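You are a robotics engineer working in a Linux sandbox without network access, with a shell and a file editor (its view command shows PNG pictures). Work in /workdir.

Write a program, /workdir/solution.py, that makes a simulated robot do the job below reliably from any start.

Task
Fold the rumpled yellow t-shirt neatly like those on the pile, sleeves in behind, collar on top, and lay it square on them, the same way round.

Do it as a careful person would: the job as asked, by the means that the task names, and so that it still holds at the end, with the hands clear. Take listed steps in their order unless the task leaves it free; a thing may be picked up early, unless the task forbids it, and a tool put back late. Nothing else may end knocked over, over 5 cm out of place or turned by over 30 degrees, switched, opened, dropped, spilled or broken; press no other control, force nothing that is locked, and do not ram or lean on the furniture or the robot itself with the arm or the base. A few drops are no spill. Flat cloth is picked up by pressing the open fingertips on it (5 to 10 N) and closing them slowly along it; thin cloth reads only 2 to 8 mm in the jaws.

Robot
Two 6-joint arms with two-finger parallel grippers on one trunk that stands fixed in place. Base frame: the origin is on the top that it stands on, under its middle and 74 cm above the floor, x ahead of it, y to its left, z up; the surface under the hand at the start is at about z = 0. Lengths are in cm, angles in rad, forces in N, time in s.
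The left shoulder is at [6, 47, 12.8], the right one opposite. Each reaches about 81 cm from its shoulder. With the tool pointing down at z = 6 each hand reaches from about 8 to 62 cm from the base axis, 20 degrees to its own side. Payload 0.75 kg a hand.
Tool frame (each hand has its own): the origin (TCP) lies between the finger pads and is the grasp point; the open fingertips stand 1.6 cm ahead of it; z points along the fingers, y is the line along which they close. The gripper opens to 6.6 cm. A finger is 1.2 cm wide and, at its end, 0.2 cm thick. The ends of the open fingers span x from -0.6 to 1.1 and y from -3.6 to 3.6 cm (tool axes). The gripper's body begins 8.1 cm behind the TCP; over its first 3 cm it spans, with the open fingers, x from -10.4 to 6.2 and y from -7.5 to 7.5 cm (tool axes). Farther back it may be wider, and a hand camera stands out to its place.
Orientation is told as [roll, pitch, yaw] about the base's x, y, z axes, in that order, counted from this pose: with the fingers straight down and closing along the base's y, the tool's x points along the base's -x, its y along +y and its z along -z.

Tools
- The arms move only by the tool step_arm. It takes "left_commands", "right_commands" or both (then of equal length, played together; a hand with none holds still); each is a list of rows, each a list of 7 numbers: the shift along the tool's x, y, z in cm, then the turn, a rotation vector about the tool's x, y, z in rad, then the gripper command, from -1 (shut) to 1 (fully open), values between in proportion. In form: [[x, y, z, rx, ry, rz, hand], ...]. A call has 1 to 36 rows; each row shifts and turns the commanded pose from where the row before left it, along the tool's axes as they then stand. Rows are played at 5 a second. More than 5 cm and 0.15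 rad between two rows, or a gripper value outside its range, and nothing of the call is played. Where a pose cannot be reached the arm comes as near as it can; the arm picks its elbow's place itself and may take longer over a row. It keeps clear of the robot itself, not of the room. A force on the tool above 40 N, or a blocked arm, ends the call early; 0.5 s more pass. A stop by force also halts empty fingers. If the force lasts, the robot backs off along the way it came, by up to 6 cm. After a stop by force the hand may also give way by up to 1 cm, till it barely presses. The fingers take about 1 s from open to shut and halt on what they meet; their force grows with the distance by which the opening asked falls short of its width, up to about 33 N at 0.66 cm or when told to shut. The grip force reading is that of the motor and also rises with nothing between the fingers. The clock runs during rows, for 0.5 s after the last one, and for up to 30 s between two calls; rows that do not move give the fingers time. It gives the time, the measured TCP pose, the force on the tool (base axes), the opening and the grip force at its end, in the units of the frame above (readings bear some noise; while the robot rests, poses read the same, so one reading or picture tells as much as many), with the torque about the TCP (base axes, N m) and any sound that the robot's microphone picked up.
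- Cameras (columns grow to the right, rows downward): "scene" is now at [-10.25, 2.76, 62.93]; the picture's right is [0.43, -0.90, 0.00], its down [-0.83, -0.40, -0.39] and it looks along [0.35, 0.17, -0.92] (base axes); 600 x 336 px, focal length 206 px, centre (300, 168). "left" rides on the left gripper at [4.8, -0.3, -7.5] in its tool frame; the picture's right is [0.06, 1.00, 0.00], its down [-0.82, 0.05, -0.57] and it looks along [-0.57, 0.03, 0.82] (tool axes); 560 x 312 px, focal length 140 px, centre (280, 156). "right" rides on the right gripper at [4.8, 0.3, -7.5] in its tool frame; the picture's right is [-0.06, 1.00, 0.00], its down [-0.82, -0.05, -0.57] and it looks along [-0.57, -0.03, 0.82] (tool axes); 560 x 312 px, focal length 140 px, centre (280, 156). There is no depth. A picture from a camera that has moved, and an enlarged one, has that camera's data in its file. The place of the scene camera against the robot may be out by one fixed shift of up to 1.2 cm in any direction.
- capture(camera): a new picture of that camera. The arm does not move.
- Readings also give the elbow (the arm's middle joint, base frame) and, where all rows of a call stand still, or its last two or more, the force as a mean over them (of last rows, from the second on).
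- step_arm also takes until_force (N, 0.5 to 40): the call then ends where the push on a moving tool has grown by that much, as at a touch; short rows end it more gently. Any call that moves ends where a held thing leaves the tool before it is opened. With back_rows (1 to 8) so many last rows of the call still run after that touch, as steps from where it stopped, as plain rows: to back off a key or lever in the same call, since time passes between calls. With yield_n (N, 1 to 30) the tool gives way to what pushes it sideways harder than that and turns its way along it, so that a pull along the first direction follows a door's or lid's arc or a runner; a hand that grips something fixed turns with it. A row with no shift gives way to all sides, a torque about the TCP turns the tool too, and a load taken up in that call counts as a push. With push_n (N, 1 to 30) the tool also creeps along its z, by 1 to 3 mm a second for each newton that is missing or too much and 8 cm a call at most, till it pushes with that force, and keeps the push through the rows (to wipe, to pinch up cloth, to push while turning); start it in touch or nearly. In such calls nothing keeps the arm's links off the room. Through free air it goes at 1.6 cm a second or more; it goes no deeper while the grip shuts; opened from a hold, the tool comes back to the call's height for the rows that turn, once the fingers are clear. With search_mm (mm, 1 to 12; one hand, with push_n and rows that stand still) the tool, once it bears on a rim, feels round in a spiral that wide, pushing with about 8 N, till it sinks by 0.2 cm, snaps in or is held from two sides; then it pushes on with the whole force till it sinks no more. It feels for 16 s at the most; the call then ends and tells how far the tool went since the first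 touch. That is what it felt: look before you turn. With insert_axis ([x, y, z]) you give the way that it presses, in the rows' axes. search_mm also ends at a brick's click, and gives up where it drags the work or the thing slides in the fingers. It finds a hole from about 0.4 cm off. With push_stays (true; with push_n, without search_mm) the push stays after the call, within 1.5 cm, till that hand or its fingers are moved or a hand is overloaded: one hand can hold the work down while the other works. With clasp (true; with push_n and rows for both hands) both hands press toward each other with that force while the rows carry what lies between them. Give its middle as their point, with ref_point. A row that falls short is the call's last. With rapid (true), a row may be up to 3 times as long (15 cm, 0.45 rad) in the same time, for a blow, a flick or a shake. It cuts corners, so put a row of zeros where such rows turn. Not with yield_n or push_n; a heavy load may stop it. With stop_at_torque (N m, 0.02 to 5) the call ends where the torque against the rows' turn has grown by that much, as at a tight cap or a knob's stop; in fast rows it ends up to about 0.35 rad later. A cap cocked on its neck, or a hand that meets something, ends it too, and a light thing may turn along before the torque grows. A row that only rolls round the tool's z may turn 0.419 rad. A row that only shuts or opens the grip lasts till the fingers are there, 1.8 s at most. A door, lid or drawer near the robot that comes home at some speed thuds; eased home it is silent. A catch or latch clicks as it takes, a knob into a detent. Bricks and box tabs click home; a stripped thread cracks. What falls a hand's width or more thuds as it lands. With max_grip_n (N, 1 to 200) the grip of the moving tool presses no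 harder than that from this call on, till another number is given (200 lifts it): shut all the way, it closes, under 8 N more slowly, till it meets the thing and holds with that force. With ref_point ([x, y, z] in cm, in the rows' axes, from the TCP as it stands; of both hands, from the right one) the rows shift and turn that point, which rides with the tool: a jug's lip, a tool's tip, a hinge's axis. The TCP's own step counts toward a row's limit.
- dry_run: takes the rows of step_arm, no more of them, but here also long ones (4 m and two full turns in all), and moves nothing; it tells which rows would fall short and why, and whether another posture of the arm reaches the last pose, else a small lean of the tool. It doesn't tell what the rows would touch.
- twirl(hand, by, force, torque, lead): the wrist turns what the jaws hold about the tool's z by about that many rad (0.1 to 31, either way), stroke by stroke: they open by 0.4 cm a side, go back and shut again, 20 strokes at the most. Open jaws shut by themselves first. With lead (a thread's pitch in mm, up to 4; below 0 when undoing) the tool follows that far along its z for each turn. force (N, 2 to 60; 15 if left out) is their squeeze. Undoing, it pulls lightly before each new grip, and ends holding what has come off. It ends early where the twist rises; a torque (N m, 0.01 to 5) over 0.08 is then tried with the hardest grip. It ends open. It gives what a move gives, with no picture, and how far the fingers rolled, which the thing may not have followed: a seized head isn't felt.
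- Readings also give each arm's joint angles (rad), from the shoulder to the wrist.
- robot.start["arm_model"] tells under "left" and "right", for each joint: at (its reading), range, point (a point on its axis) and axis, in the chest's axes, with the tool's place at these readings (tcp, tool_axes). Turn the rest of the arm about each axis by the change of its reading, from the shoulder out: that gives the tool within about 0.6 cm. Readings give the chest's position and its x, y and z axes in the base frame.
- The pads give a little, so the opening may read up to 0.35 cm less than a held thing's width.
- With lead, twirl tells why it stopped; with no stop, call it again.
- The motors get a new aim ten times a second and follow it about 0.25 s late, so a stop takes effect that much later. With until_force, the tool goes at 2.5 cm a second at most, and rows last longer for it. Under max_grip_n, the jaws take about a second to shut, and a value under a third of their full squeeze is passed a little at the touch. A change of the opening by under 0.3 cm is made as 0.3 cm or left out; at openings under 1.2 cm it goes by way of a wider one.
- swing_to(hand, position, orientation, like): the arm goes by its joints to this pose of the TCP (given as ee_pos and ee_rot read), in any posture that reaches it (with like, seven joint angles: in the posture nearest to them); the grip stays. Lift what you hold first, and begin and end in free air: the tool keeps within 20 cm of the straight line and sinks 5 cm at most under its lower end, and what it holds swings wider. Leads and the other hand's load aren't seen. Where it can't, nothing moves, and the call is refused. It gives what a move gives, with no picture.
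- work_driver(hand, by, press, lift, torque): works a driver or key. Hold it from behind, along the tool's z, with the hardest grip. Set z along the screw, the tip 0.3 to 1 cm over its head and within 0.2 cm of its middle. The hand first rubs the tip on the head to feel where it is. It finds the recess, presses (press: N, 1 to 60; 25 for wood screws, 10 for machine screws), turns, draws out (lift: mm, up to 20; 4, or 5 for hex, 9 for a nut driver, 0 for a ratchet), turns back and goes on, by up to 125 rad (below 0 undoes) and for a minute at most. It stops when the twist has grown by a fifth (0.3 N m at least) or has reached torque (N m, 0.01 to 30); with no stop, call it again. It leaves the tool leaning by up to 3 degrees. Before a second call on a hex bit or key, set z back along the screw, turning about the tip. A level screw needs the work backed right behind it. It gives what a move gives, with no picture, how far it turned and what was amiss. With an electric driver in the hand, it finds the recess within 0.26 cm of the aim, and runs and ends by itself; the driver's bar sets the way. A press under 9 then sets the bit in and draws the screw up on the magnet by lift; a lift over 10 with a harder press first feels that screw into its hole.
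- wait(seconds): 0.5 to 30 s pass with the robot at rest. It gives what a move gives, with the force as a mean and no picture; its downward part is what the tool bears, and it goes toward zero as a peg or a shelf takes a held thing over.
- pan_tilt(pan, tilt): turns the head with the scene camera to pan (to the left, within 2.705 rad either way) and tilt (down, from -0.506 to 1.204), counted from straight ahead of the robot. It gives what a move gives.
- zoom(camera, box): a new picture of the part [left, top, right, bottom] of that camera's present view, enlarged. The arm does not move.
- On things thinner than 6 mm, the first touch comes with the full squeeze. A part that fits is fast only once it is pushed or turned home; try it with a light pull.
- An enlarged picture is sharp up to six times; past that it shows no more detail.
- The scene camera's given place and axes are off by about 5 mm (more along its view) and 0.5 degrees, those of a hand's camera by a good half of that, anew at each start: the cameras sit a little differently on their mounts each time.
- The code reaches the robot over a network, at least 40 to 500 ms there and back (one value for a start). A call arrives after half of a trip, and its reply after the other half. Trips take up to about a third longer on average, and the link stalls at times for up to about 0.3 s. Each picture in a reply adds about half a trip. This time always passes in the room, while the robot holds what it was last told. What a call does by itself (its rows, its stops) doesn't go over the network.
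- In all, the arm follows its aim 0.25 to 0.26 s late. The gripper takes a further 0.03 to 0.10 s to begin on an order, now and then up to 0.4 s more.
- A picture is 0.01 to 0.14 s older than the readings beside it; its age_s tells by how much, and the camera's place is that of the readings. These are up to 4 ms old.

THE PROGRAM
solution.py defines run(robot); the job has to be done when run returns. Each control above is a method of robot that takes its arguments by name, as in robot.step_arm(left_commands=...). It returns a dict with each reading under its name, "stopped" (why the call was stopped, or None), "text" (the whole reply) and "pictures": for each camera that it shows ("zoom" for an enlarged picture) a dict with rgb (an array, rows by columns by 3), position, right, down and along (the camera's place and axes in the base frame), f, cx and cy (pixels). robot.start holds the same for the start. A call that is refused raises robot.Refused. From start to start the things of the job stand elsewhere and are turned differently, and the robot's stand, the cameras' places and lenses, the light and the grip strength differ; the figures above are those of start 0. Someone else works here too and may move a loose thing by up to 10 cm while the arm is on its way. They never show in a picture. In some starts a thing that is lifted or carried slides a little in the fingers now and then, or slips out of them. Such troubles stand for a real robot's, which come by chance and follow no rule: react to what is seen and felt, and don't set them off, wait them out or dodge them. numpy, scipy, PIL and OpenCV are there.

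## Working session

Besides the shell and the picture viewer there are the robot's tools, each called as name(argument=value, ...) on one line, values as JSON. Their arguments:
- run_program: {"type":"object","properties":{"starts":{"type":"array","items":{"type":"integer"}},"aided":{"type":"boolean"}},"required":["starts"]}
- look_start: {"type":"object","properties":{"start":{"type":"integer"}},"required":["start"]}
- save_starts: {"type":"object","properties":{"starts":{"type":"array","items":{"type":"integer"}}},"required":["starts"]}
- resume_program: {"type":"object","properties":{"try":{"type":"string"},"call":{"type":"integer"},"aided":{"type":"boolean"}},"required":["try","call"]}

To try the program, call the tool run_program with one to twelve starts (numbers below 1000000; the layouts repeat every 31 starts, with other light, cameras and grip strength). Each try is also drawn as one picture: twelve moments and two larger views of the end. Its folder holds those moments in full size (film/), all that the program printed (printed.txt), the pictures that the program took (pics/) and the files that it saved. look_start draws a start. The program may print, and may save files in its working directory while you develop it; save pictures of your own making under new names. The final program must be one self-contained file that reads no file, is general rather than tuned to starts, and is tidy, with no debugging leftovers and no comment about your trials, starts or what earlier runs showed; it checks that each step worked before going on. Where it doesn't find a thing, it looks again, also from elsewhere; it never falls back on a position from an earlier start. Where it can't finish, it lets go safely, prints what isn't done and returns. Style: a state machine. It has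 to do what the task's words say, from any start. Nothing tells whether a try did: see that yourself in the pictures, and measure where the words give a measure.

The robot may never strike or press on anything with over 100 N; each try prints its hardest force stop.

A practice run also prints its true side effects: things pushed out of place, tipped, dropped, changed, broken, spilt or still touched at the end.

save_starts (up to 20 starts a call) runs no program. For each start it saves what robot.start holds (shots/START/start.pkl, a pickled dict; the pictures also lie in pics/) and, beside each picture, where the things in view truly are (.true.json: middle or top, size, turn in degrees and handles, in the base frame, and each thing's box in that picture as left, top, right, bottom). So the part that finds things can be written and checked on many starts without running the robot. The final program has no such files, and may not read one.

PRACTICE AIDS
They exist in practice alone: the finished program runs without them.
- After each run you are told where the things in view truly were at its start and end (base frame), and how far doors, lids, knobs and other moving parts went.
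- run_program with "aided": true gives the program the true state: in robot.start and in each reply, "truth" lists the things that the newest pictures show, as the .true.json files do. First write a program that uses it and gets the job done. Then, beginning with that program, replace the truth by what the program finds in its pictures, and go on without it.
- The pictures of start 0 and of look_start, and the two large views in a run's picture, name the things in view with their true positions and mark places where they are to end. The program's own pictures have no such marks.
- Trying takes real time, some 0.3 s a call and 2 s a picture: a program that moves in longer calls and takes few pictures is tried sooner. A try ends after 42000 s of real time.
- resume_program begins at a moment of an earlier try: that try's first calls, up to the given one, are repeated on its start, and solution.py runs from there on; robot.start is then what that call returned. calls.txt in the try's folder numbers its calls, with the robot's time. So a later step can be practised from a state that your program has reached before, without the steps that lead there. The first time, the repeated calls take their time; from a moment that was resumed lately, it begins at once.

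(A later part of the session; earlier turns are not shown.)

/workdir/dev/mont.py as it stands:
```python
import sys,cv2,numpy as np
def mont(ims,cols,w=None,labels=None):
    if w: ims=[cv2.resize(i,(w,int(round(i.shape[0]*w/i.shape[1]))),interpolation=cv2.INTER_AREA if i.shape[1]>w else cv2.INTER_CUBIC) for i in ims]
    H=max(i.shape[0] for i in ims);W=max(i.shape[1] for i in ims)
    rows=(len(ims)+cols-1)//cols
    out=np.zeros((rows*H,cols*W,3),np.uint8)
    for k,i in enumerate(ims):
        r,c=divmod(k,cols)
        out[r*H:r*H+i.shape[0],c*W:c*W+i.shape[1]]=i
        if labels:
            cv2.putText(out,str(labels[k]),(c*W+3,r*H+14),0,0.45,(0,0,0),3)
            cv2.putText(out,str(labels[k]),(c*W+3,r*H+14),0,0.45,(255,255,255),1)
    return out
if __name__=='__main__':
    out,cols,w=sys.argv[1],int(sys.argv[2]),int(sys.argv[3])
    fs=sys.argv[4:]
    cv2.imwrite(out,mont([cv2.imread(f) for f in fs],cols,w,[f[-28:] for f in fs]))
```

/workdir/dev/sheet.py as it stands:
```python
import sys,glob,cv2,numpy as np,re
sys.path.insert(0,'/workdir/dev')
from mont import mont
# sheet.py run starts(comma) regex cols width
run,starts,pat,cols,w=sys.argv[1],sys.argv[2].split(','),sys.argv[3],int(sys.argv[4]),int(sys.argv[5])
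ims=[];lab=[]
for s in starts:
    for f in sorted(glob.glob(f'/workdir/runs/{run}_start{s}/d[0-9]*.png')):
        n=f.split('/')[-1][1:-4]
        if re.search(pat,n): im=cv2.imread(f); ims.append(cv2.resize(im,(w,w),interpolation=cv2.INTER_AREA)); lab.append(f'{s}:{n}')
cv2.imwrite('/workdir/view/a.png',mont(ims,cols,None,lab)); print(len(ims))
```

run_program(starts=[152,126,137,140,131,154,146,149,139,125,127,134], aided=true)

```text
start 152: the program ran to its end; ended at 284 s after 159 calls; force stops 0; side effects: none; picture: runs/032_start152/film.png
truly, at the start (base frame, cm): yellow t-shirt middle [12.3, 13.6, 2.6], its own corners (two of the hem, then the upper outer ends) [[13.9, 12.4, 0.1], [12.2, 18.9, 0.1], [11.1, 23.0, 0.5], [16.6, 4.6, 0.1]], the middle of its top edge [15.5, 24.6, 0.1], 24% lying open; water bottle middle [48.0, -80.0, 10.7], turned -78.0 degrees; lunch box lid middle [47.7, 61.9, 6.7], turned to -0.0 degrees (shut 0.0, open 105.0); folded yellow t-shirt middle [21.9, -14.8, 5.2], turned -65.0 degrees; folded yellow t-shirt middle [22.1, -14.6, 3.1], turned -63.0 degrees; folded yellow t-shirt middle [21.9, -15.3, 1.0], turned -66.0 degrees; lunch box middle [48.0, 62.0, 2.2], turned -78.0 degrees
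truly, at the end (base frame, cm): yellow t-shirt middle [49.7, 10.6, 1.2], its own corners (two of the hem, then the upper outer ends) [[47.1, 2.0, 3.5], [58.7, 23.8, 2.4], [60.4, 26.8, 1.0], [40.0, -10.0, 0.1]], the middle of its top edge [52.4, 4.2, 0.8], 33% lying open; lunch box lid middle [47.7, 61.9, 6.7], turned to -0.0 degrees (shut 0.0, open 105.0); lunch box middle [48.0, 62.0, 2.2], turned -78.0 degrees; lid middle [48.0, -80.0, 21.0], turned -78.0 degrees; folded yellow t-shirt middle [21.9, -14.8, 5.2], turned -65.0 degrees; water bottle middle [48.0, -80.0, 10.7], turned -78.0 degrees; folded yellow t-shirt middle [22.1, -14.6, 3.1], turned -63.0 degrees; folded yellow t-shirt middle [21.9, -15.3, 1.0], turned -66.0 degrees
truly, parts that move: lunch box lid turns from 0 (shut) to 105 (open) degrees: -0 at the start, -0 to -0 on the way, -0 at the end

start 126: the program ran to its end; ended at 277 s after 162 calls; force stops 0; side effects: none; picture: runs/032_start126/film.png
truly, at the start (base frame, cm): yellow t-shirt middle [17.7, 20.9, 2.6], its own corners (two of the hem, then the upper outer ends) [[19.3, 19.9, 0.1], [17.1, 26.2, 0.1], [15.6, 30.1, 0.5], [22.8, 12.4, 0.1]], the middle of its top edge [19.8, 32.2, 0.1], 24% lying open; lunch box lid middle [52.7, 61.9, 6.7], turned to -0.0 degrees (shut 0.0, open 105.0); lunch box middle [53.0, 62.0, 2.2], turned -78.0 degrees; water bottle middle [53.0, -80.0, 10.7], turned -78.0 degrees; folded yellow t-shirt middle [22.8, -16.9, 5.2], turned -86.0 degrees; folded yellow t-shirt middle [23.6, -16.0, 3.1], turned -85.0 degrees; folded yellow t-shirt middle [23.1, -16.8, 1.0], turned -88.0 degrees
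truly, at the end (base frame, cm): yellow t-shirt middle [32.1, 11.6, 0.6], its own corners (two of the hem, then the upper outer ends) [[11.7, 27.8, 0.2], [11.8, -1.7, 0.2], [40.9, 0.6, 0.2], [40.6, 29.7, 0.1]], the middle of its top edge [51.9, 10.6, 0.2], 85% lying open; lunch box lid middle [52.7, 61.9, 6.7], turned to -0.0 degrees (shut 0.0, open 105.0); lunch box middle [53.0, 62.0, 2.2], turned -78.0 degrees; folded yellow t-shirt middle [22.8, -16.9, 5.2], turned -86.0 degrees; folded yellow t-shirt middle [23.6, -16.0, 3.1], turned -85.0 degrees; folded yellow t-shirt middle [23.1, -16.8, 1.0], turned -88.0 degrees; water bottle middle [53.0, -80.0, 10.7], turned -78.0 degrees
truly, parts that move: lunch box lid turns from 0 (shut) to 105 (open) degrees: -0 at the start, -0 to -0 on the way, -0 at the end

start 137: the program ran to its end; ended at 280 s after 142 calls; force stops 0; side effects: none; picture: runs/032_start137/film.png
truly, at the start (base frame, cm): yellow t-shirt middle [24.5, 3.7, 2.6], its own corners (two of the hem, then the upper outer ends) [[25.9, 2.4, 0.1], [25.1, 9.0, 0.1], [24.5, 13.2, 0.5], [27.6, -5.6, 0.1]], the middle of its top edge [29.1, 14.3, 0.1], 24% lying open; lunch box lid middle [52.7, 51.9, 6.7], turned to -0.0 degrees (shut 0.0, open 105.0); folded yellow t-shirt middle [28.6, -32.8, 5.2], turned -57.0 degrees; folded yellow t-shirt middle [28.7, -32.5, 3.1], turned -56.0 degrees; lunch box middle [53.0, 52.0, 2.2], turned -78.0 degrees; folded yellow t-shirt middle [28.6, -33.4, 1.0], turned -59.0 degrees
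truly, at the end (base frame, cm): yellow t-shirt middle [26.5, -29.2, 7.8], its own corners (two of the hem, then the upper outer ends) [[32.3, -24.8, 6.9], [34.7, -27.7, 7.3], [30.4, -23.3, 7.7], [31.5, -28.8, 9.6]], the middle of its top edge [37.1, -26.1, 6.1], 27% lying open; folded yellow t-shirt middle [26.4, -30.5, 5.2], turned -66.0 degrees; lunch box lid middle [52.7, 51.9, 6.7], turned to -0.0 degrees (shut 0.0, open 105.0); folded yellow t-shirt middle [26.8, -30.4, 3.1], turned -65.0 degrees; folded yellow t-shirt middle [26.6, -31.1, 1.0], turned -67.0 degrees; lunch box middle [53.0, 52.0, 2.2], turned -78.0 degrees
truly, parts that move: lunch box lid turns from 0 (shut) to 105 (open) degrees: -0 at the start, -0 to -0 on the way, -0 at the end

start 140: the program ran to its end; ended at 230 s after 135 calls; force stops 0; side effects: none; picture: runs/032_start140/film.png
truly, at the start (base frame, cm): yellow t-shirt middle [16.3, 6.2, 2.6], its own corners (two of the hem, then the upper outer ends) [[17.9, 5.2, 0.1], [15.6, 11.5, 0.1], [14.1, 15.4, 0.5], [21.5, -2.2, 0.1]], the middle of its top edge [18.3, 17.5, 0.1], 24% lying open; folded yellow t-shirt middle [29.3, -32.1, 5.2], turned -109.0 degrees; folded yellow t-shirt middle [29.8, -32.0, 3.1], turned -108.0 degrees; folded yellow t-shirt middle [29.1, -32.2, 1.0], turned -111.0 degrees; lunch box lid middle [52.7, 56.9, 6.7], turned to -0.0 degrees (shut 0.0, open 105.0); lunch box middle [53.0, 57.0, 2.2], turned -78.0 degrees; water bottle middle [53.0, -85.0, 10.7], turned -78.0 degrees
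truly, at the end (base frame, cm): yellow t-shirt middle [26.9, -30.8, 8.0], its own corners (two of the hem, then the upper outer ends) [[30.9, -29.8, 6.4], [30.1, -35.1, 6.6], [32.7, -30.3, 6.3], [31.5, -35.1, 6.7]], the middle of its top edge [35.2, -33.4, 6.4], 24% lying open; folded yellow t-shirt middle [29.3, -32.1, 5.2], turned -110.0 degrees; folded yellow t-shirt middle [29.8, -32.0, 3.1], turned -108.0 degrees; lunch box lid middle [52.7, 56.9, 6.7], turned to -0.0 degrees (shut 0.0, open 105.0); folded yellow t-shirt middle [29.1, -32.2, 1.0], turned -111.0 degrees; lunch box middle [53.0, 57.0, 2.2], turned -78.0 degrees; lid middle [53.0, -85.0, 21.0], turned -78.0 degrees
truly, parts that move: lunch box lid turns from 0 (shut) to 105 (open) degrees: -0 at the start, -0 to -0 on the way, -0 at the end

start 131: the program ran to its end; ended at 281 s after 170 calls; force stops 0; side effects: none; picture: runs/032_start131/film.png
truly, at the start (base frame, cm): yellow t-shirt middle [12.4, 14.7, 2.6], its own corners (two of the hem, then the upper outer ends) [[14.2, 14.4, 0.1], [9.9, 19.5, 0.1], [7.2, 22.7, 0.5], [20.1, 8.6, 0.1]], the middle of its top edge [10.4, 26.1, 0.1], 24% lying open; water bottle middle [48.0, -75.0, 10.7], turned -78.0 degrees; lunch box lid middle [47.7, 66.9, 6.7], turned to -0.0 degrees (shut 0.0, open 105.0); lunch box middle [48.0, 67.0, 2.2], turned -78.0 degrees; folded yellow t-shirt middle [10.9, -20.9, 5.2], turned -122.0 degrees; folded yellow t-shirt middle [11.4, -20.3, 3.1], turned -121.0 degrees; folded yellow t-shirt middle [10.6, -20.6, 1.0], turned -124.0 degrees
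truly, at the end (base frame, cm): yellow t-shirt middle [42.7, 22.1, 0.8], its own corners (two of the hem, then the upper outer ends) [[33.8, -3.4, 0.6], [29.9, 15.2, 0.4], [48.3, 38.9, 2.2], [25.9, 29.2, 0.1]], the middle of its top edge [48.5, 38.1, 1.8], 53% lying open; lunch box lid middle [47.7, 66.9, 6.7], turned to -0.0 degrees (shut 0.0, open 105.0); lunch box middle [48.0, 67.0, 2.2], turned -78.0 degrees; water bottle middle [48.0, -75.0, 10.7], turned -78.0 degrees; folded yellow t-shirt middle [10.9, -20.9, 5.2], turned -122.0 degrees; folded yellow t-shirt middle [11.4, -20.3, 3.1], turned -121.0 degrees; folded yellow t-shirt middle [10.6, -20.6, 1.0], turned -124.0 degrees
truly, parts that move: lunch box lid turns from 0 (shut) to 105 (open) degrees: -0 at the start, -0 to -0 on the way, -0 at the end

start 154: the program ran to its end; ended at 193 s after 122 calls; force stops 0; side effects: none; picture: runs/032_start154/film.png
truly, at the start (base frame, cm): yellow t-shirt middle [12.1, 11.6, 2.6], its own corners (two of the hem, then the upper outer ends) [[13.5, 10.4, 0.1], [12.4, 17.0, 0.1], [11.7, 21.1, 0.5], [15.5, 2.4, 0.1]], the middle of its top edge [16.3, 22.4, 0.1], 24% lying open; lunch box lid middle [47.7, 61.9, 6.7], turned to -0.0 degrees (shut 0.0, open 105.0); lunch box middle [48.0, 62.0, 2.2], turned -78.0 degrees; lid middle [48.0, -80.0, 21.0], turned -78.0 degrees; water bottle middle [48.0, -80.0, 10.7], turned -78.0 degrees; folded yellow t-shirt middle [20.6, -18.9, 5.2], turned -120.0 degrees; folded yellow t-shirt middle [21.1, -18.3, 3.1], turned -119.0 degrees; folded yellow t-shirt middle [20.3, -18.6, 1.0], turned -122.0 degrees
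truly, at the end (base frame, cm): yellow t-shirt middle [20.4, -18.2, 7.8], its own corners (two of the hem, then the upper outer ends) [[28.7, -20.1, 8.0], [24.9, -27.1, 6.4], [28.5, -18.9, 8.9], [22.6, -21.5, 7.3]], the middle of its top edge [29.8, -23.2, 6.4], 26% lying open; lunch box lid middle [47.7, 61.9, 6.7], turned to -0.0 degrees (shut 0.0, open 105.0); lunch box middle [48.0, 62.0, 2.2], turned -78.0 degrees; lid middle [48.0, -80.0, 21.0], turned -78.0 degrees; folded yellow t-shirt middle [20.6, -18.9, 5.2], turned -120.0 degrees; folded yellow t-shirt middle [21.1, -18.3, 3.1], turned -119.0 degrees; folded yellow t-shirt middle [20.3, -18.6, 1.0], turned -122.0 degrees; water bottle middle [48.0, -80.0, 10.7], turned -78.0 degrees
truly, parts that move: lunch box lid turns from 0 (shut) to 105 (open) degrees: -0 at the start, -0 to -0 on the way, -0 at the end

start 146: the program ran to its end; ended at 306 s after 178 calls; force stops 0; side effects: none; picture: runs/032_start146/film.png
truly, at the start (base frame, cm): yellow t-shirt middle [15.9, 11.1, 2.6], its own corners (two of the hem, then the upper outer ends) [[17.4, 9.9, 0.1], [15.7, 16.4, 0.1], [14.5, 20.5, 0.5], [20.3, 2.2, 0.1]], the middle of its top edge [18.9, 22.1, 0.1], 24% lying open; folded yellow t-shirt middle [18.1, -24.2, 5.2], turned -108.0 degrees; folded yellow t-shirt middle [18.6, -24.2, 3.1], turned -107.0 degrees; folded yellow t-shirt middle [17.9, -24.4, 1.0], turned -109.0 degrees; lid middle [48.0, -85.0, 21.0], turned -78.0 degrees; water bottle middle [48.0, -85.0, 10.7], turned -78.0 degrees; lunch box lid middle [47.7, 56.9, 6.7], turned to -0.0 degrees (shut 0.0, open 105.0); lunch box middle [48.0, 57.0, 2.2], turned -78.0 degrees
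truly, at the end (base frame, cm): yellow t-shirt middle [27.9, 17.4, 0.8], its own corners (two of the hem, then the upper outer ends) [[34.1, 0.2, 0.2], [11.1, -5.3, 0.8], [38.0, 11.4, 1.5], [39.7, 33.3, 0.2]], the middle of its top edge [29.6, 35.5, 2.6], 55% lying open; lunch box lid middle [47.7, 56.9, 6.7], turned to -0.0 degrees (shut 0.0, open 105.0); lunch box middle [48.0, 57.0, 2.2], turned -78.0 degrees; folded yellow t-shirt middle [18.1, -24.2, 5.2], turned -108.0 degrees; folded yellow t-shirt middle [18.6, -24.2, 3.1], turned -107.0 degrees; folded yellow t-shirt middle [17.9, -24.4, 1.0], turned -109.0 degrees; lid middle [48.0, -85.0, 21.0], turned -78.0 degrees; water bottle middle [48.0, -85.0, 10.7], turned -78.0 degrees
truly, parts that move: lunch box lid turns from 0 (shut) to 105 (open) degrees: -0 at the start, -0 to -0 on the way, -0 at the end

start 149: the program ran to its end; ended at 291 s after 159 calls; force stops 0; side effects: none; picture: runs/032_start149/film.png
truly, at the start (base frame, cm): yellow t-shirt middle [7.6, 15.0, 2.6], its own corners (two of the hem, then the upper outer ends) [[9.4, 14.5, 0.1], [5.4, 19.9, 0.1], [2.9, 23.2, 0.5], [14.9, 8.4, 0.1]], the middle of its top edge [6.3, 26.4, 0.1], 24% lying open; folded yellow t-shirt middle [24.6, -21.5, 5.2], turned -68.0 degrees; folded yellow t-shirt middle [25.0, -21.2, 3.1], turned -67.0 degrees; lunch box lid middle [47.7, 56.9, 6.7], turned to -0.0 degrees (shut 0.0, open 105.0); folded yellow t-shirt middle [24.7, -21.8, 1.0], turned -69.0 degrees; lunch box middle [48.0, 57.0, 2.2], turned -78.0 degrees; water bottle middle [48.0, -85.0, 10.7], turned -78.0 degrees
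truly, at the end (base frame, cm): yellow t-shirt middle [25.1, 9.8, 0.9], its own corners (two of the hem, then the upper outer ends) [[47.7, 20.9, 1.3], [23.1, 32.5, 0.2], [15.9, 3.5, 0.1], [35.6, -7.8, 1.5]], the middle of its top edge [17.1, 1.0, 3.8], 70% lying open; lunch box lid middle [47.7, 56.9, 6.7], turned to -0.0 degrees (shut 0.0, open 105.0); lunch box middle [48.0, 57.0, 2.2], turned -78.0 degrees; folded yellow t-shirt middle [24.6, -21.5, 5.2], turned -68.0 degrees; folded yellow t-shirt middle [25.0, -21.2, 3.1], turned -67.0 degrees; folded yellow t-shirt middle [24.7, -21.8, 1.0], turned -69.0 degrees; water bottle middle [48.0, -85.0, 10.7], turned -78.0 degrees
truly, parts that move: lunch box lid turns from 0 (shut) to 105 (open) degrees: -0 at the start, -0 to -0 on the way, -0 at the end

start 139: the program ran to its end; ended at 231 s after 138 calls; force stops 0; side effects: none; picture: runs/032_start139/film.png
truly, at the start (base frame, cm): yellow t-shirt middle [18.9, 8.7, 2.6], its own corners (two of the hem, then the upper outer ends) [[20.7, 8.3, 0.1], [16.5, 13.5, 0.1], [13.8, 16.7, 0.5], [26.5, 2.4, 0.1]], the middle of its top edge [17.1, 20.1, 0.1], 24% lying open; folded yellow t-shirt middle [14.0, -22.6, 5.2], turned -88.0 degrees; folded yellow t-shirt middle [14.7, -21.9, 3.1], turned -87.0 degrees; folded yellow t-shirt middle [14.1, -22.8, 1.0], turned -90.0 degrees; lunch box lid middle [52.7, 51.9, 6.7], turned to -0.0 degrees (shut 0.0, open 105.0); lunch box middle [53.0, 52.0, 2.2], turned -78.0 degrees
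truly, at the end (base frame, cm): yellow t-shirt middle [12.9, -21.9, 7.6], its own corners (two of the hem, then the upper outer ends) [[18.2, -15.0, 7.1], [18.2, -21.7, 7.3], [20.3, -20.7, 6.9], [19.3, -22.8, 7.5]], the middle of its top edge [25.1, -21.7, 6.4], 31% lying open; lunch box lid middle [52.7, 51.9, 6.7], turned to -0.0 degrees (shut 0.0, open 105.0); lunch box middle [53.0, 52.0, 2.2], turned -78.0 degrees; folded yellow t-shirt middle [13.9, -22.6, 5.2], turned -88.0 degrees; folded yellow t-shirt middle [14.7, -21.9, 3.1], turned -87.0 degrees; folded yellow t-shirt middle [14.1, -22.8, 1.0], turned -90.0 degrees
truly, parts that move: lunch box lid turns from 0 (shut) to 105 (open) degrees: -0 at the start, -0 to -0 on the way, -0 at the end

start 125: the program ran to its end; ended at 382 s after 221 calls; force stops 0; side effects: none; picture: runs/032_start125/film.png
truly, at the start (base frame, cm): yellow t-shirt middle [17.4, -13.9, 2.6], its own corners (two of the hem, then the upper outer ends) [[15.5, -13.8, 0.1], [20.5, -18.2, 0.1], [23.7, -21.0, 0.5], [8.9, -8.9, 0.1]], the middle of its top edge [21.0, -24.8, 0.1], 24% lying open; folded yellow t-shirt middle [11.1, 22.4, 5.2], turned 106.0 degrees; folded yellow t-shirt middle [10.7, 21.6, 3.1], turned 107.0 degrees
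truly, at the end (base frame, cm): yellow t-shirt middle [12.0, 22.5, 8.0], its own corners (two of the hem, then the upper outer ends) [[7.9, 17.0, 6.5], [5.0, 27.8, 6.7], [6.2, 17.8, 9.2], [8.7, 18.4, 8.3]], the middle of its top edge [2.2, 16.1, 6.4], 28% lying open; folded yellow t-shirt middle [11.1, 22.4, 5.2], turned 106.0 degrees; folded yellow t-shirt middle [10.7, 21.6, 3.1], turned 107.0 degrees; folded yellow t-shirt middle [11.0, 22.1, 1.0], turned 104.0 degrees
truly, parts that move: lunch box lid turns from 0 (shut) to 105 (open) degrees: -0 at the start, -0 to -0 on the way, -0 at the end

start 127: the program ran to its end; ended at 315 s after 157 calls; force stops 0; side effects: none; picture: runs/032_start127/film.png
truly, at the start (base frame, cm): yellow t-shirt middle [20.1, -18.6, 2.6], its own corners (two of the hem, then the upper outer ends) [[18.2, -18.2, 0.1], [22.4, -23.4, 0.1], [25.1, -26.7, 0.5], [12.5, -12.3, 0.1]], the middle of its top edge [21.7, -30.0, 0.1], 24% lying open; folded yellow t-shirt middle [13.4, 23.1, 5.2], turned 90.0 degrees; folded yellow t-shirt middle [12.6, 22.6, 3.1], turned 91.0 degrees
truly, at the end (base frame, cm): yellow t-shirt middle [13.1, 23.6, 7.9], its own corners (two of the hem, then the upper outer ends) [[4.7, 21.7, 7.2], [6.1, 26.8, 7.0], [6.9, 25.1, 9.0], [6.5, 26.5, 7.9]], the middle of its top edge [3.3, 26.8, 6.4], 26% lying open; folded yellow t-shirt middle [13.4, 23.1, 5.2], turned 90.0 degrees; folded yellow t-shirt middle [12.6, 22.6, 3.1], turned 91.0 degrees; folded yellow t-shirt middle [13.4, 23.4, 1.0], turned 88.0 degrees; blue paint bottle middle [32.0, 83.5, 2.4], turned 30.0 degrees; green paint bottle middle [23.5, 83.5, 2.4], turned 110.0 degrees

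start 134: the program ran to its end; ended at 318 s after 185 calls; force stops 1, the hardest at 40 N; side effects: none; picture: runs/032_start134/film.png
truly, at the start (base frame, cm): yellow t-shirt middle [17.9, -22.4, 2.6], its own corners (two of the hem, then the upper outer ends) [[16.0, -22.4, 0.1], [21.1, -26.7, 0.1], [24.3, -29.4, 0.5], [9.3, -17.6, 0.1]], the middle of its top edge [21.7, -33.3, 0.1], 24% lying open; folded yellow t-shirt middle [20.1, 16.8, 5.2], turned 116.0 degrees; folded yellow t-shirt middle [19.9, 16.5, 3.1], turned 117.0 degrees; folded yellow t-shirt middle [20.1, 17.3, 1.0], turned 114.0 degrees; blue paint bottle middle [32.0, 83.5, 2.4], turned 30.0 degrees
truly, at the end (base frame, cm): yellow t-shirt middle [30.5, -10.8, 1.6], its own corners (two of the hem, then the upper outer ends) [[28.8, -12.9, 0.1], [31.0, -12.0, 0.1], [28.0, -15.2, 2.8], [24.5, -11.7, 0.1]], the middle of its top edge [22.2, -18.4, 0.2], 28% lying open; folded yellow t-shirt middle [18.6, 16.9, 5.2], turned 115.0 degrees; folded yellow t-shirt middle [18.5, 16.7, 3.1], turned 116.0 degrees; folded yellow t-shirt middle [19.3, 17.2, 1.0], turned 113.0 degrees; blue paint bottle middle [32.0, 83.5, 2.4], turned 30.0 degrees; green paint bottle middle [23.5, 83.5, 2.4], turned 110.0 degrees
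truly, parts that move: lunch box lid turns from 0 (shut) to 105 (open) degrees: -0 at the start, -0 to -0 on the way, -0 at the end
```

```bash
cd /workdir; cat dev/brief.py; python dev/brief.py 032 152,126,131,146,149 | cut -c1-260
```

```text
import sys,re
run=sys.argv[1]
for s in sys.argv[2].split(','):
    print('==',s)
    for l in open(f'/workdir/runs/{run}_start{s}/log.txt'):
        l=l.rstrip()
        m=re.match(r'\[(\d+)\] (\d+)s/\d+ look area (\d+) print (\d+)(.*)',l)
        if m:
            t=m[5]; t=re.sub(r' hems \[([\d.]*).*?\]',r' h\1',t); t=re.sub(r'folded |side|hem|print | +(?=[-\d])(?<=\[ )',' ',t); t=re.sub(r' +',' ',t).replace('collar','c').replace('r 0.','r.').replace('s -0.','s-.').replace('s 0.','s.')
            if int(m[3])>600 or 'len' in t: print(f' [{m[1]}] {m[2]}s A{m[3]} P{m[4]}{t}',end='')
        elif re.match(r'\[\d+\] \S+ [A-Z_]+$',l): print(' >',l.split()[-1]) if l.split()[-1] not in('CALIBRATE','CHECK_PILE') else 0
        elif re.search('TEXT|SETBACK|no plan|Error|CRASH|SLOW|^[a-z_]+: |FINISHED|packet',l): print('   ',l.strip()[:200])
== 152
 > SHAKE_OUT
 [37] 62s A1011 P28 c 0.21 up h9.4 > LAY_BY_SHOULDERS
 [53] 94s A1319 P57 c 0.18 up h1.1 > FOLD_SIDES
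 [72] 128s A779 P61 | len 43.2 top 2.3 (r.05 s-.04) -1(10.1..8.0 r.34 b 0.3) 1(9.9..7.9 r.27 b 0.6) [ 0.4 -15. ] wr 0 > FOLD_IN_HALF
    packet None stay 1.0 {'left': (1.8, array([-3.,  0.])), 'right': (30.7, array([ 3. , -1.2]))}
 [87] 157s A435 P66 | len 21.7 top 1.2 (r.07 s.12) -1(11.1..10.3 r.19 b 0.1) 1(9.7..8.8 r.09 b 0.1) [ -0.3 -13.4] wr 0 > SHAKE_OUT
 > LAY_BY_SHOULDERS
    SETBACK [142] 261s/6992 l [59.3 27.   1.1] w0.00 q[ 0.2  0.8  1.   0.3  1.2 -1.3] | r [49.5  6.1  2.1] w0.20 q[ 0.9  0.8  1.1 -0.4  0.5  0.5]
    lay_by_shoulders: the fingers did not catch the cloth
 > RECOVER
 > GIVE_UP
    FINISHED [159] 284s/7233 setbacks 1
== 126
 > SHAKE_OUT
 [37] 58s A984 P17 c 0.19 up h10.2 > LAY_BY_SHOULDERS
 [53] 88s A1300 P64 c 0.20 up h0.9 > FOLD_SIDES
 [71] 118s A758 P59 | len 42.6 top 1.1 (r.15 s.17) -1(10.2..9.7 r.33 b 0.3) 1(8.3..7.9 r.39 b 0.7) [ 0.7 -12.4] wr 0 > FOLD_IN_HALF
    packet None stay 3.7 {'left': (1.8, array([-3.,  0.])), 'right': (29.6, array([3. , 2.4]))}
 [85] 143s A446 P64 | len 23.4 top -0.1 (r.28 s-.05) -1(12.0..12.8 r 1.00 b 1.8) 1(7.8..9.0 r.21 b 0.3) [ -0.7 -13.4] wr 1 > SHAKE_OUT
 [125] 211s A1198 P70 c 0.41 up h3.6 > LAY_BY_SHOULDERS
 [140] 240s A1091 P63 c 0.30 up h1.1 > LAY_BY_HEM
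 [155] 268s A1329 P62 c 0.08 up h2.2 > GIVE_UP
    FINISHED [162] 277s/6648 setbacks 0
== 131
 > SHAKE_OUT
 [37] 58s A955 P19 c 0.09 up h18.3 > LAY_BY_SHOULDERS
 [52] 87s A1344 P59 c 0.31 up h0.8 > FOLD_SIDES
 [70] 116s A701 P59 | len 42.4 top 1.6 (r.07 s.08) -1(7.4..7.1 r.12 b 0.1) 1(9.5..9.2 r.14 b 0.4) [ -0.2 -12.9] wr 0 > FOLD_IN_HALF
    packet None stay 0.2 {'left': (2.7, array([-3. ,  1.2])), 'right': (4.1, array([3. , 0.6]))}
 [84] 141s A392 P59 | len 21.2 top 0.9 (r.05 s.07) -1(9.5..7.9 r.72 b 1.5) 1(10.5..8.9 r.19 b 0.5) [ -0.3 -12.6] wr 0 > SHAKE_OUT
 [112] 190s A682 P0 c 0.43 none h13.9 > SHAKE_OUT
 [138] 236s A815 P51 c 0.35 up h11.0 > LAY_BY_SHOULDERS
    no plan [(199.2, 1916.6), (494.8, 7550.8)]
    SETBACK [138] 236s/6313 l [33.1 46.8 24. ] w3.46 q[ 0.  -0.3  1.8  0.   1.6 -0.5] | r [ 32.8 -46.8  23.3] w3.54 q[ 0.  -0.3  1.8  0.   1.6  0.3]
    lay_by_shoulders: the hands cannot work there
 > SHAKE_OUT
    SETBACK [153] 263s/6516 l [57.7 38.8  1.1] w0.00 q[0.2 0.7 1.1 0.  1.3 0.7] | r [ 32.9 -46.9  23.7] w3.54 q[-0.  -0.3  1.8  0.   1.6  0.3]
    shake_out: the fingers did not catch the cloth
 > RECOVER
 [163] 273s A818 P51 c 0.35 up h10.5 > GIVE_UP
    FINISHED [170] 281s/6648 setbacks 2
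== 146
 > SHAKE_OUT
 [37] 60s A1018 P37 c 0.07 up h14.1 > LAY_BY_SHOULDERS
 [61] 102s A1340 P60 c 0.14 up h0.9 > FOLD_SIDES
 [80] 135s A809 P64 | len 42.0 top 1.1 (r.14 s-.03) -1(9.8..7.8 r.23 b 0.8) 1(11.2..9.2 r.16 b 0.3) [ -0.9 -13.8] wr 1 > FOLD_SIDES
 [99] 168s A789 P59 | len 42.2 top 1.3 (r.11 s-.12) -1(8.7..8.0 r.47 b 1.2) 1(10.4..9.6 r.13 b 0.2) [ -0.9 -13.7] wr 1 > FOLD_IN_HALF
    packet None stay 0.9 {'left': (1.9, array([-3. ,  2.4])), 'right': (5.0, array([3. , 2.4]))}
 [114] 195s A411 P61 | len 20.5 top 1.2 (r.05 s.01) -1(9.5..7.9 r.21 b 0.7) 1(12.1..10.5 r.20 b 0.3) [ -0.7 -13. ] wr 0 > SHAKE_OUT
 [145] 251s A718 P14 c 0.35 none h6.7 > SHAKE_OUT
 [171] 296s A810 P0 c 0.40 none h5.8 > GIVE_UP
    FINISHED [178] 306s/6930 setbacks 0
== 149
 > SHAKE_OUT
 [36] 60s A935 P8 c 0.16 up h11.2 > LAY_BY_SHOULDERS
    SETBACK [44] 78s/2148 l [ 4.4 20.4 41.9] w0.36 q[ 1.8 -0.3  1.2 -0.3  1.9  0.7] | r [ 7.2 -3.3 41.4] w0.00 q[ 1.7 -0.1  1.2 -0.4  1.3  1.1]
    lay_by_shoulders: the cloth slipped out of the fingers
 > RECOVER
 > SHAKE_OUT
 > SHAKE_OUT
 [121] 216s A788 P0 c 0.17 down h27.3 > LAY_BY_SHOULDERS
 [136] 246s A1060 P36 c 0.38 up h3.8 > LAY_BY_SHOULDERS
 [152] 279s A1057 P22 c 0.39 down h0.9 > GIVE_UP
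    FINISHED [159] 291s/7418 setbacks 1
```

```bash
cd /workdir; python dev/sheet.py 032 152,126,131,146,149 'look|end' 8 230
```

```text
38
```

View /workdir/view/a.png

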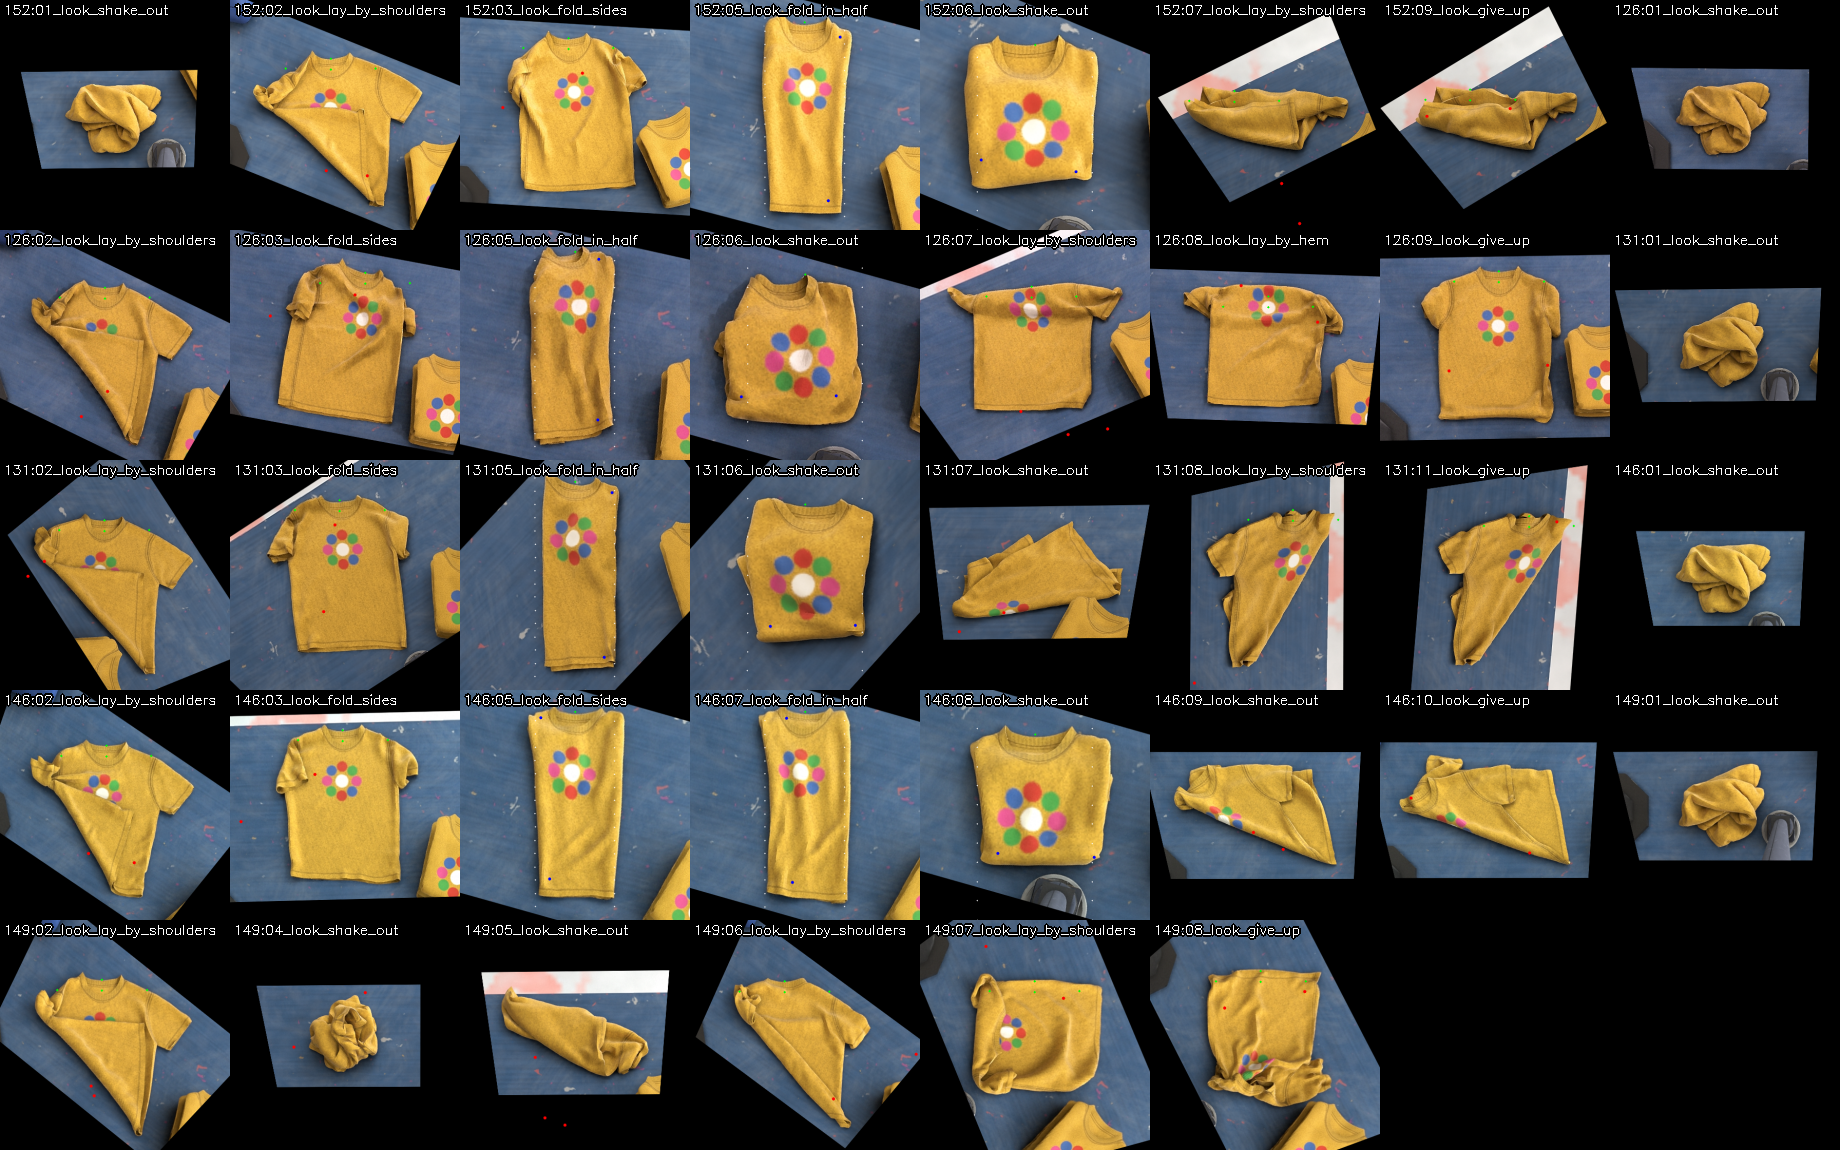

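```bash
cd /workdir; python dev/brief.py 032 137,140,154,139,125,127,134 | cut -c1-260; grep -h -B1 END runs/032_start*/log.txt | cut -c1-330
```

```text
== 137
 > SHAKE_OUT
 [36] 71s A921 P15 c 0.19 up h11.9 > LAY_BY_SHOULDERS
 [51] 104s A1304 P56 c 0.19 up h2.7 > FOLD_SIDES
 [69] 142s A745 P63 | len 41.9 top 1.4 (r.12 s-.02) -1(11.1..9.0 r.11 b 0.2) 1(8.7..6.6 r.23 b 0.2) [ 0.4 -13.8] wr 12 > FOLD_IN_HALF
    packet State.LAY_ON_PILE stay 0.0 {'left': (1.8, array([-3.,  0.])), 'right': (1.8, array([3., 0.]))}
 [83] 172s A403 P65 | len 21.5 top 1.2 (r.17 s-.02) -1(10.8..9.9 r.15 b 0.5) 1(8.8..7.9 r.08 b 0.2) [ 0.9 -13.1] wr 0 > LAY_ON_PILE
    packet State.LAY_ON_PILE stay 0.0 {'left': (1.8, array([-3.,  0.])), 'right': (1.8, array([3., 0.]))}
 [99] 204s A399 P65 | len 21.4 top 1.1 (r.17 s-.05) -1(10.7..9.6 r.35 b 0.9) 1(9.0..7.8 r.12 b 0.3) [ 0.9 -13.2] wr 1 > LAY_ON_PILE
 > GIVE_UP
    FINISHED [142] 280s/7029 setbacks 0
== 140
 > SHAKE_OUT
 [37] 60s A856 P9 c 0.08 up h11.7 > LAY_BY_SHOULDERS
 [52] 89s A1282 P59 c 0.40 up h0.9 > LAY_BY_HEM
 [67] 118s A1357 P59 c 0.07 up h0.9 > FOLD_SIDES
 [85] 150s A709 P61 | len 42.3 top 1.1 (r.18 s-.06) -1(8.9..7.3 r.40 b 1.2) 1(9.1..7.5 r.21 b 0.1) [ 0.1 -13.8] wr 2 > FOLD_IN_HALF
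    packet State.LAY_ON_PILE stay 0.0 {'left': (1.8, array([-3. ,  0.6])), 'right': (1.8, array([3., 0.]))}
 [99] 176s A411 P68 | len 22.8 top 1.2 (r.07 s-.04) -1(10.0..8.7 r.16 b 0.3) 1(9.2..7.9 r.09 b 0.1) [ -0.3 -13.2] wr 0 > LAY_ON_PILE
    TEXT 107 stopped in row 7 (left hand): the held thing left the tool; the commanded pose is now the measured one
 > DONE
    FINISHED [135] 229s/6727 setbacks 0
== 154
 > SHAKE_OUT
 [36] 56s A893 P7 c 0.17 up h12.5 > LAY_BY_SHOULDERS
 [52] 86s A1322 P54 c 0.12 up h1.7 > FOLD_SIDES
 [70] 116s A753 P58 | len 43.0 top 2.5 (r.09 s-.04) -1(9.9..8.8 r.21 b 0.2) 1(8.7..7.5 r.12 b 0.2) [ 0.2 -14.4] wr 0 > FOLD_IN_HALF
    packet State.LAY_ON_PILE stay 0.8 {'left': (1.8, array([-3.,  0.])), 'right': (4.5, array([3. , 2.4]))}
 [84] 140s A400 P64 | len 21.1 top 1.3 (r.05 s.00) -1(10.9..10.1 r.28 b 0.2) 1(9.1..8.3 r.13 b 0.2) [ 0.3 -13.4] wr 0 > LAY_ON_PILE
 > DONE
    FINISHED [122] 192s/5186 setbacks 0
== 139
 > SHAKE_OUT
 [37] 60s A965 P19 c 0.08 up h11.7 > LAY_BY_SHOULDERS
 [53] 90s A1289 P55 c 0.27 up h0.4 > LAY_BY_HEM
 [68] 119s A1362 P60 c 0.30 up h1.2 > FOLD_SIDES
 [87] 151s A737 P62 | len 42.1 top 2.0 (r.06 s.07) -1(9.2..7.3 r.13 b 0.2) 1(9.6..7.8 r.44 b 1.2) [ 0.9 -12.8] wr 0 > FOLD_IN_HALF
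    packet State.LAY_ON_PILE stay 0.0 {'left': (1.8, array([-3.,  0.])), 'right': (4.7, array([3. , 1.8]))}
 [101] 177s A441 P65 | len 23.0 top 1.4 (r.17 s.02) -1(10.2..9.0 r.11 b 0.1) 1(10.3..9.2 r.08 b 0.1) [ 1.2 -12.8] wr 0 > LAY_ON_PILE
 > DONE
    FINISHED [138] 231s/6060 setbacks 0
== 125
 > SHAKE_OUT
 [50] 82s A839 P3 c 0.24 up h16.8 > LAY_BY_SHOULDERS
 [67] 116s A992 P44 c 0.13 up h18.6 > LAY_BY_SHOULDERS
 [84] 150s A961 P49 c 0.10 up h5.6 > LAY_BY_SHOULDERS
 [103] 184s A996 P52 c 0.25 up h18.4 > FOLD_SIDES
 [123] 218s A754 P61 | len 42.2 top 1.3 (r.86 s.13) -1(8.5..7.6 r.12 b 0.2) 1(10.5..9.6 r.19 b 0.3) [ 1. -12.] wr 0 > FOLD_IN_HALF
    packet State.SHIFT_PACKET stay 20.1 {'left': (13.5, array([3. , 2.4])), 'right': (39.4, array([-3. ,  2.4]))}
 [137] 245s A425 P59 | len 22.6 top 0.9 (r.12 s-.07) -1(9.0..9.4 r.10 b 0.1) 1(9.5..9.9 r.27 b 0.6) [ -0.4 -13. ] wr 0 > SHIFT_PACKET
    packet State.SHIFT_PACKET stay 15.0 {'left': (17.1, array([3. , 1.2])), 'right': (8.2, array([-3. ,  2.4]))}
 [153] 270s A423 P59 | len 22.4 top 1.4 (r.11 s-.05) -1(9.2..9.3 r.08 b 0.1) 1(9.4..9.6 r.37 b 0.8) [ 0.1 -12.4] wr 0 > SHIFT_PACKET
    packet State.LAY_ON_PILE stay 7.1 {'left': (16.4, array([3. , 1.8])), 'right': (12.4, array([-3. ,  2.4]))}
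 [167] 294s A424 P57 | len 22.5 top 1.2 (r.18 s-.09) -1(8.6..8.8 r.15 b 0.2) 1(9.9..10.2 r.46 b 1.0) [ 0.2 -12. ] wr 0 > LAY_ON_PILE
    packet State.LAY_ON_PILE stay 4.8 {'left': (17.7, array([3. , 0.6])), 'right': (7.5, array([-3. ,  2.4]))}
 [187] 328s A409 P55 | len 22.2 top 0.9 (r.14 s-.04) -1(9.1..8.4 r.17 b 0.4) 1(9.7..8.9 r.63 b 1.4) [ -0.5 -12.5] wr 0 > LAY_ON_PILE
 > DONE
    FINISHED [221] 381s/9762 setbacks 0
== 127
 > SHAKE_OUT
 [50] 98s A923 P59 c 0.11 up h14.4 > LAY_BY_SHOULDERS
 [67] 136s A1139 P59 c 0.11 up h28.4 > FOLD_SIDES
 [85] 175s A765 P51 | len 42.2 top 1.2 (r.06 s.06) -1(9.8..7.9 r.09 b 0.1) 1(10.2..8.2 r.17 b 0.4) [ -0.6 -13.9] wr 3 > FOLD_IN_HALF
    packet State.LAY_ON_PILE stay 2.9 {'left': (3.2, array([3. , 2.4])), 'right': (5.3, array([-3. ,  2.4]))}
 [99] 206s A449 P59 | len 22.4 top 1.2 (r.14 s.03) -1(12.0..10.8 r.17 b 0.1) 1(9.6..8.4 r.16 b 0.2) [ -1.7 -14.5] wr 3 > LAY_ON_PILE
    packet State.LAY_ON_PILE stay 2.8 {'left': (3.3, array([4. , 3.2])), 'right': (4.4, array([-3. ,  2.4]))}
 [114] 234s A446 P59 | len 22.5 top 1.1 (r.11 s.05) -1(11.9..10.0 r.22 b 0.2) 1(10.1..8.2 r.18 b 0.3) [ -1. -14.3] wr 3 > LAY_ON_PILE
 > GIVE_UP
    FINISHED [157] 315s/8338 setbacks 0
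== 134
 > SHAKE_OUT
 [50] 85s A811 P59 c 0.06 up h6.5 > LAY_BY_SHOULDERS
 [67] 119s A1057 P58 c 0.07 up h16.6 > LAY_BY_SHOULDERS
 [84] 154s A1179 P59 c 0.07 up h9.4 > FOLD_SIDES
 [103] 189s A755 P65 | len 42.4 top 1.2 (r.05 s-.02) -1(11.0..9.3 r.12 b 0.3) 1(8.4..6.7 r.05 b 0.2) [ -1.1 -13.4] wr 3 > FOLD_IN_HALF
    packet State.SHIFT_PACKET stay 38.8 {'left': (34.6, array([14. ,  5.6])), 'right': (16.9, array([-3. ,  2.4]))}
 [117] 216s A421 P61 | len 21.8 top 1.5 (r.13 s.07) -1(11.2..10.7 r.38 b 0.4) 1(9.1..8.6 r.19 b 0.3) [ -1.2 -14.5] wr 2 > SHIFT_PACKET
    packet State.SHIFT_PACKET stay 18.9 {'left': (30.6, array([3. , 2.4])), 'right': (16.8, array([-3. ,  2.4]))}
 [133] 241s A423 P57 | len 23.1 top 0.6 (r.07 s.07) -1(7.7..7.5 r.33 b 0.3) 1(12.2..12.0 r.17 b 0.2) [ 1.7 -15.5] wr 5 > SHIFT_PACKET
    packet State.LAY_ON_PILE stay 12.9 {'left': (9.4, array([3. , 2.4])), 'right': (17.8, array([-3. ,  2.4]))}
 [148] 263s A427 P56 | len 23.8 top -0.0 (r.06 s.08) -1(6.7..6.5 r.32 b 0.3) 1(13.2..13.0 r.17 b 0.2) [ 2.7 -15.8] wr 6 > LAY_ON_PILE
    TEXT 166 stopped in row 3 (right hand): the force on the tool passed its limit at 40 N (the readings are from after the stop); the commanded pose is now the measured one
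    SETBACK [166] 294s/7668 l [29.5 -2.4  1.9] w0.63 q[ 1.3  0.5  1.6 -0.7  0.7 -0.4] | r [ 39.8 -13.3   0.8] w2.04 q[ 0.6  0.6  1.5  0.6  1.1 -0.4]
    lay_on_pile: a move was stopped: stopped in row 3 (right hand): the force on the tool passed its limit at 40 N (the readings are from after the stop); the commanded pose is now the measured one
 > RECOVER
 > GIVE_UP
    FINISHED [185] 318s/8120 setbacks 1
       truth  neck (-3.1 10.2 6.4) own (-3.9 4.5 6.5) (7.3 4.3 6.7) (-2.6 5.9 9.2) (-2.7 3.3 8.3) top 10.9 open 0.28 corners (9.7 9.4 6.8) (-8.9 10.2 6.7) (-7.1 -11.3 7.3) (9.9 -10.0 7.6)
   END pile [11.12, 21.96, -2.86] State.DONE [0.72, 0.48, 0.33, 0.52, 0.54]
--
       truth  neck (3.4 9.8 6.4) own (-1.7 8.3 7.2) (3.5 7.0 7.0) (1.8 6.2 9.0) (3.2 6.6 7.9) top 10.7 open 0.26 corners (-9.3 10.2 6.5) (-8.3 -8.7 8.8) (8.1 -10.3 8.1) (12.2 6.1 7.4)
   END pile [13.02, 23.19, 3.12] State.GIVE_UP [0.79, 0.59, 0.09, 0.94, 1.2]
--
       truth  neck (-0.7 11.1 6.1) own (-4.4 7.9 6.9) (-0.7 8.3 7.3) (-6.7 7.1 7.7) (-1.5 5.0 9.6) top 10.4 open 0.27 corners (8.5 7.6 6.8) (-10.1 12.0 6.8) (-14.8 -6.0 7.4) (3.4 -10.4 7.3)
   END pile [28.2, -32.83, 0.58] State.GIVE_UP [0.56, 1.36, 0.04, 0.88, 0.87]
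--
       truth  neck (-0.5 11.7 6.4) own (-7.4 5.1 7.1) (-0.8 4.8 7.3) (-1.7 7.0 6.9) (0.4 5.9 7.5) top 10.2 open 0.31 corners (9.8 9.3 5.8) (-11.1 9.6 7.4) (-8.8 -10.8 6.8) (8.3 -10.6 8.3)
   END pile [13.39, -22.62, 0.04] State.DONE [0.44, 0.48, 0.06, 0.06, 0.3]
--
       truth  neck (-0.8 6.9 6.4) own (-2.8 1.6 6.4) (2.5 2.6 6.6) (-2.9 3.5 6.3) (2.0 3.9 6.7) top 11.5 open 0.24 corners (-10.3 6.5 5.5) (-8.1 -11.5 7.1) (8.1 -11.3 7.5) (9.8 6.6 6.8)
   END pile [28.44, -31.92, -0.34] State.DONE [0.56, 0.07, 0.55, 0.13, 0.3]
--
       truth  neck (-0.5 10.5 6.4) own (-2.6 8.1 8.0) (5.3 8.2 6.4) (-3.6 7.3 8.9) (1.6 3.4 7.3) top 10.4 open 0.26 corners (-8.7 9.3 8.3) (-9.0 -9.0 8.1) (8.5 -9.5 6.9) (9.4 8.7 6.8)
   END pile [20.37, -18.46, -0.51] State.DONE [0.58, 0.65, 0.42, 0.37, 0.19]
```

```bash
cd /workdir; python dev/sheet.py 032 137,140,154,139,125,127,134 'look|end' 9 210
```

```text
54
```

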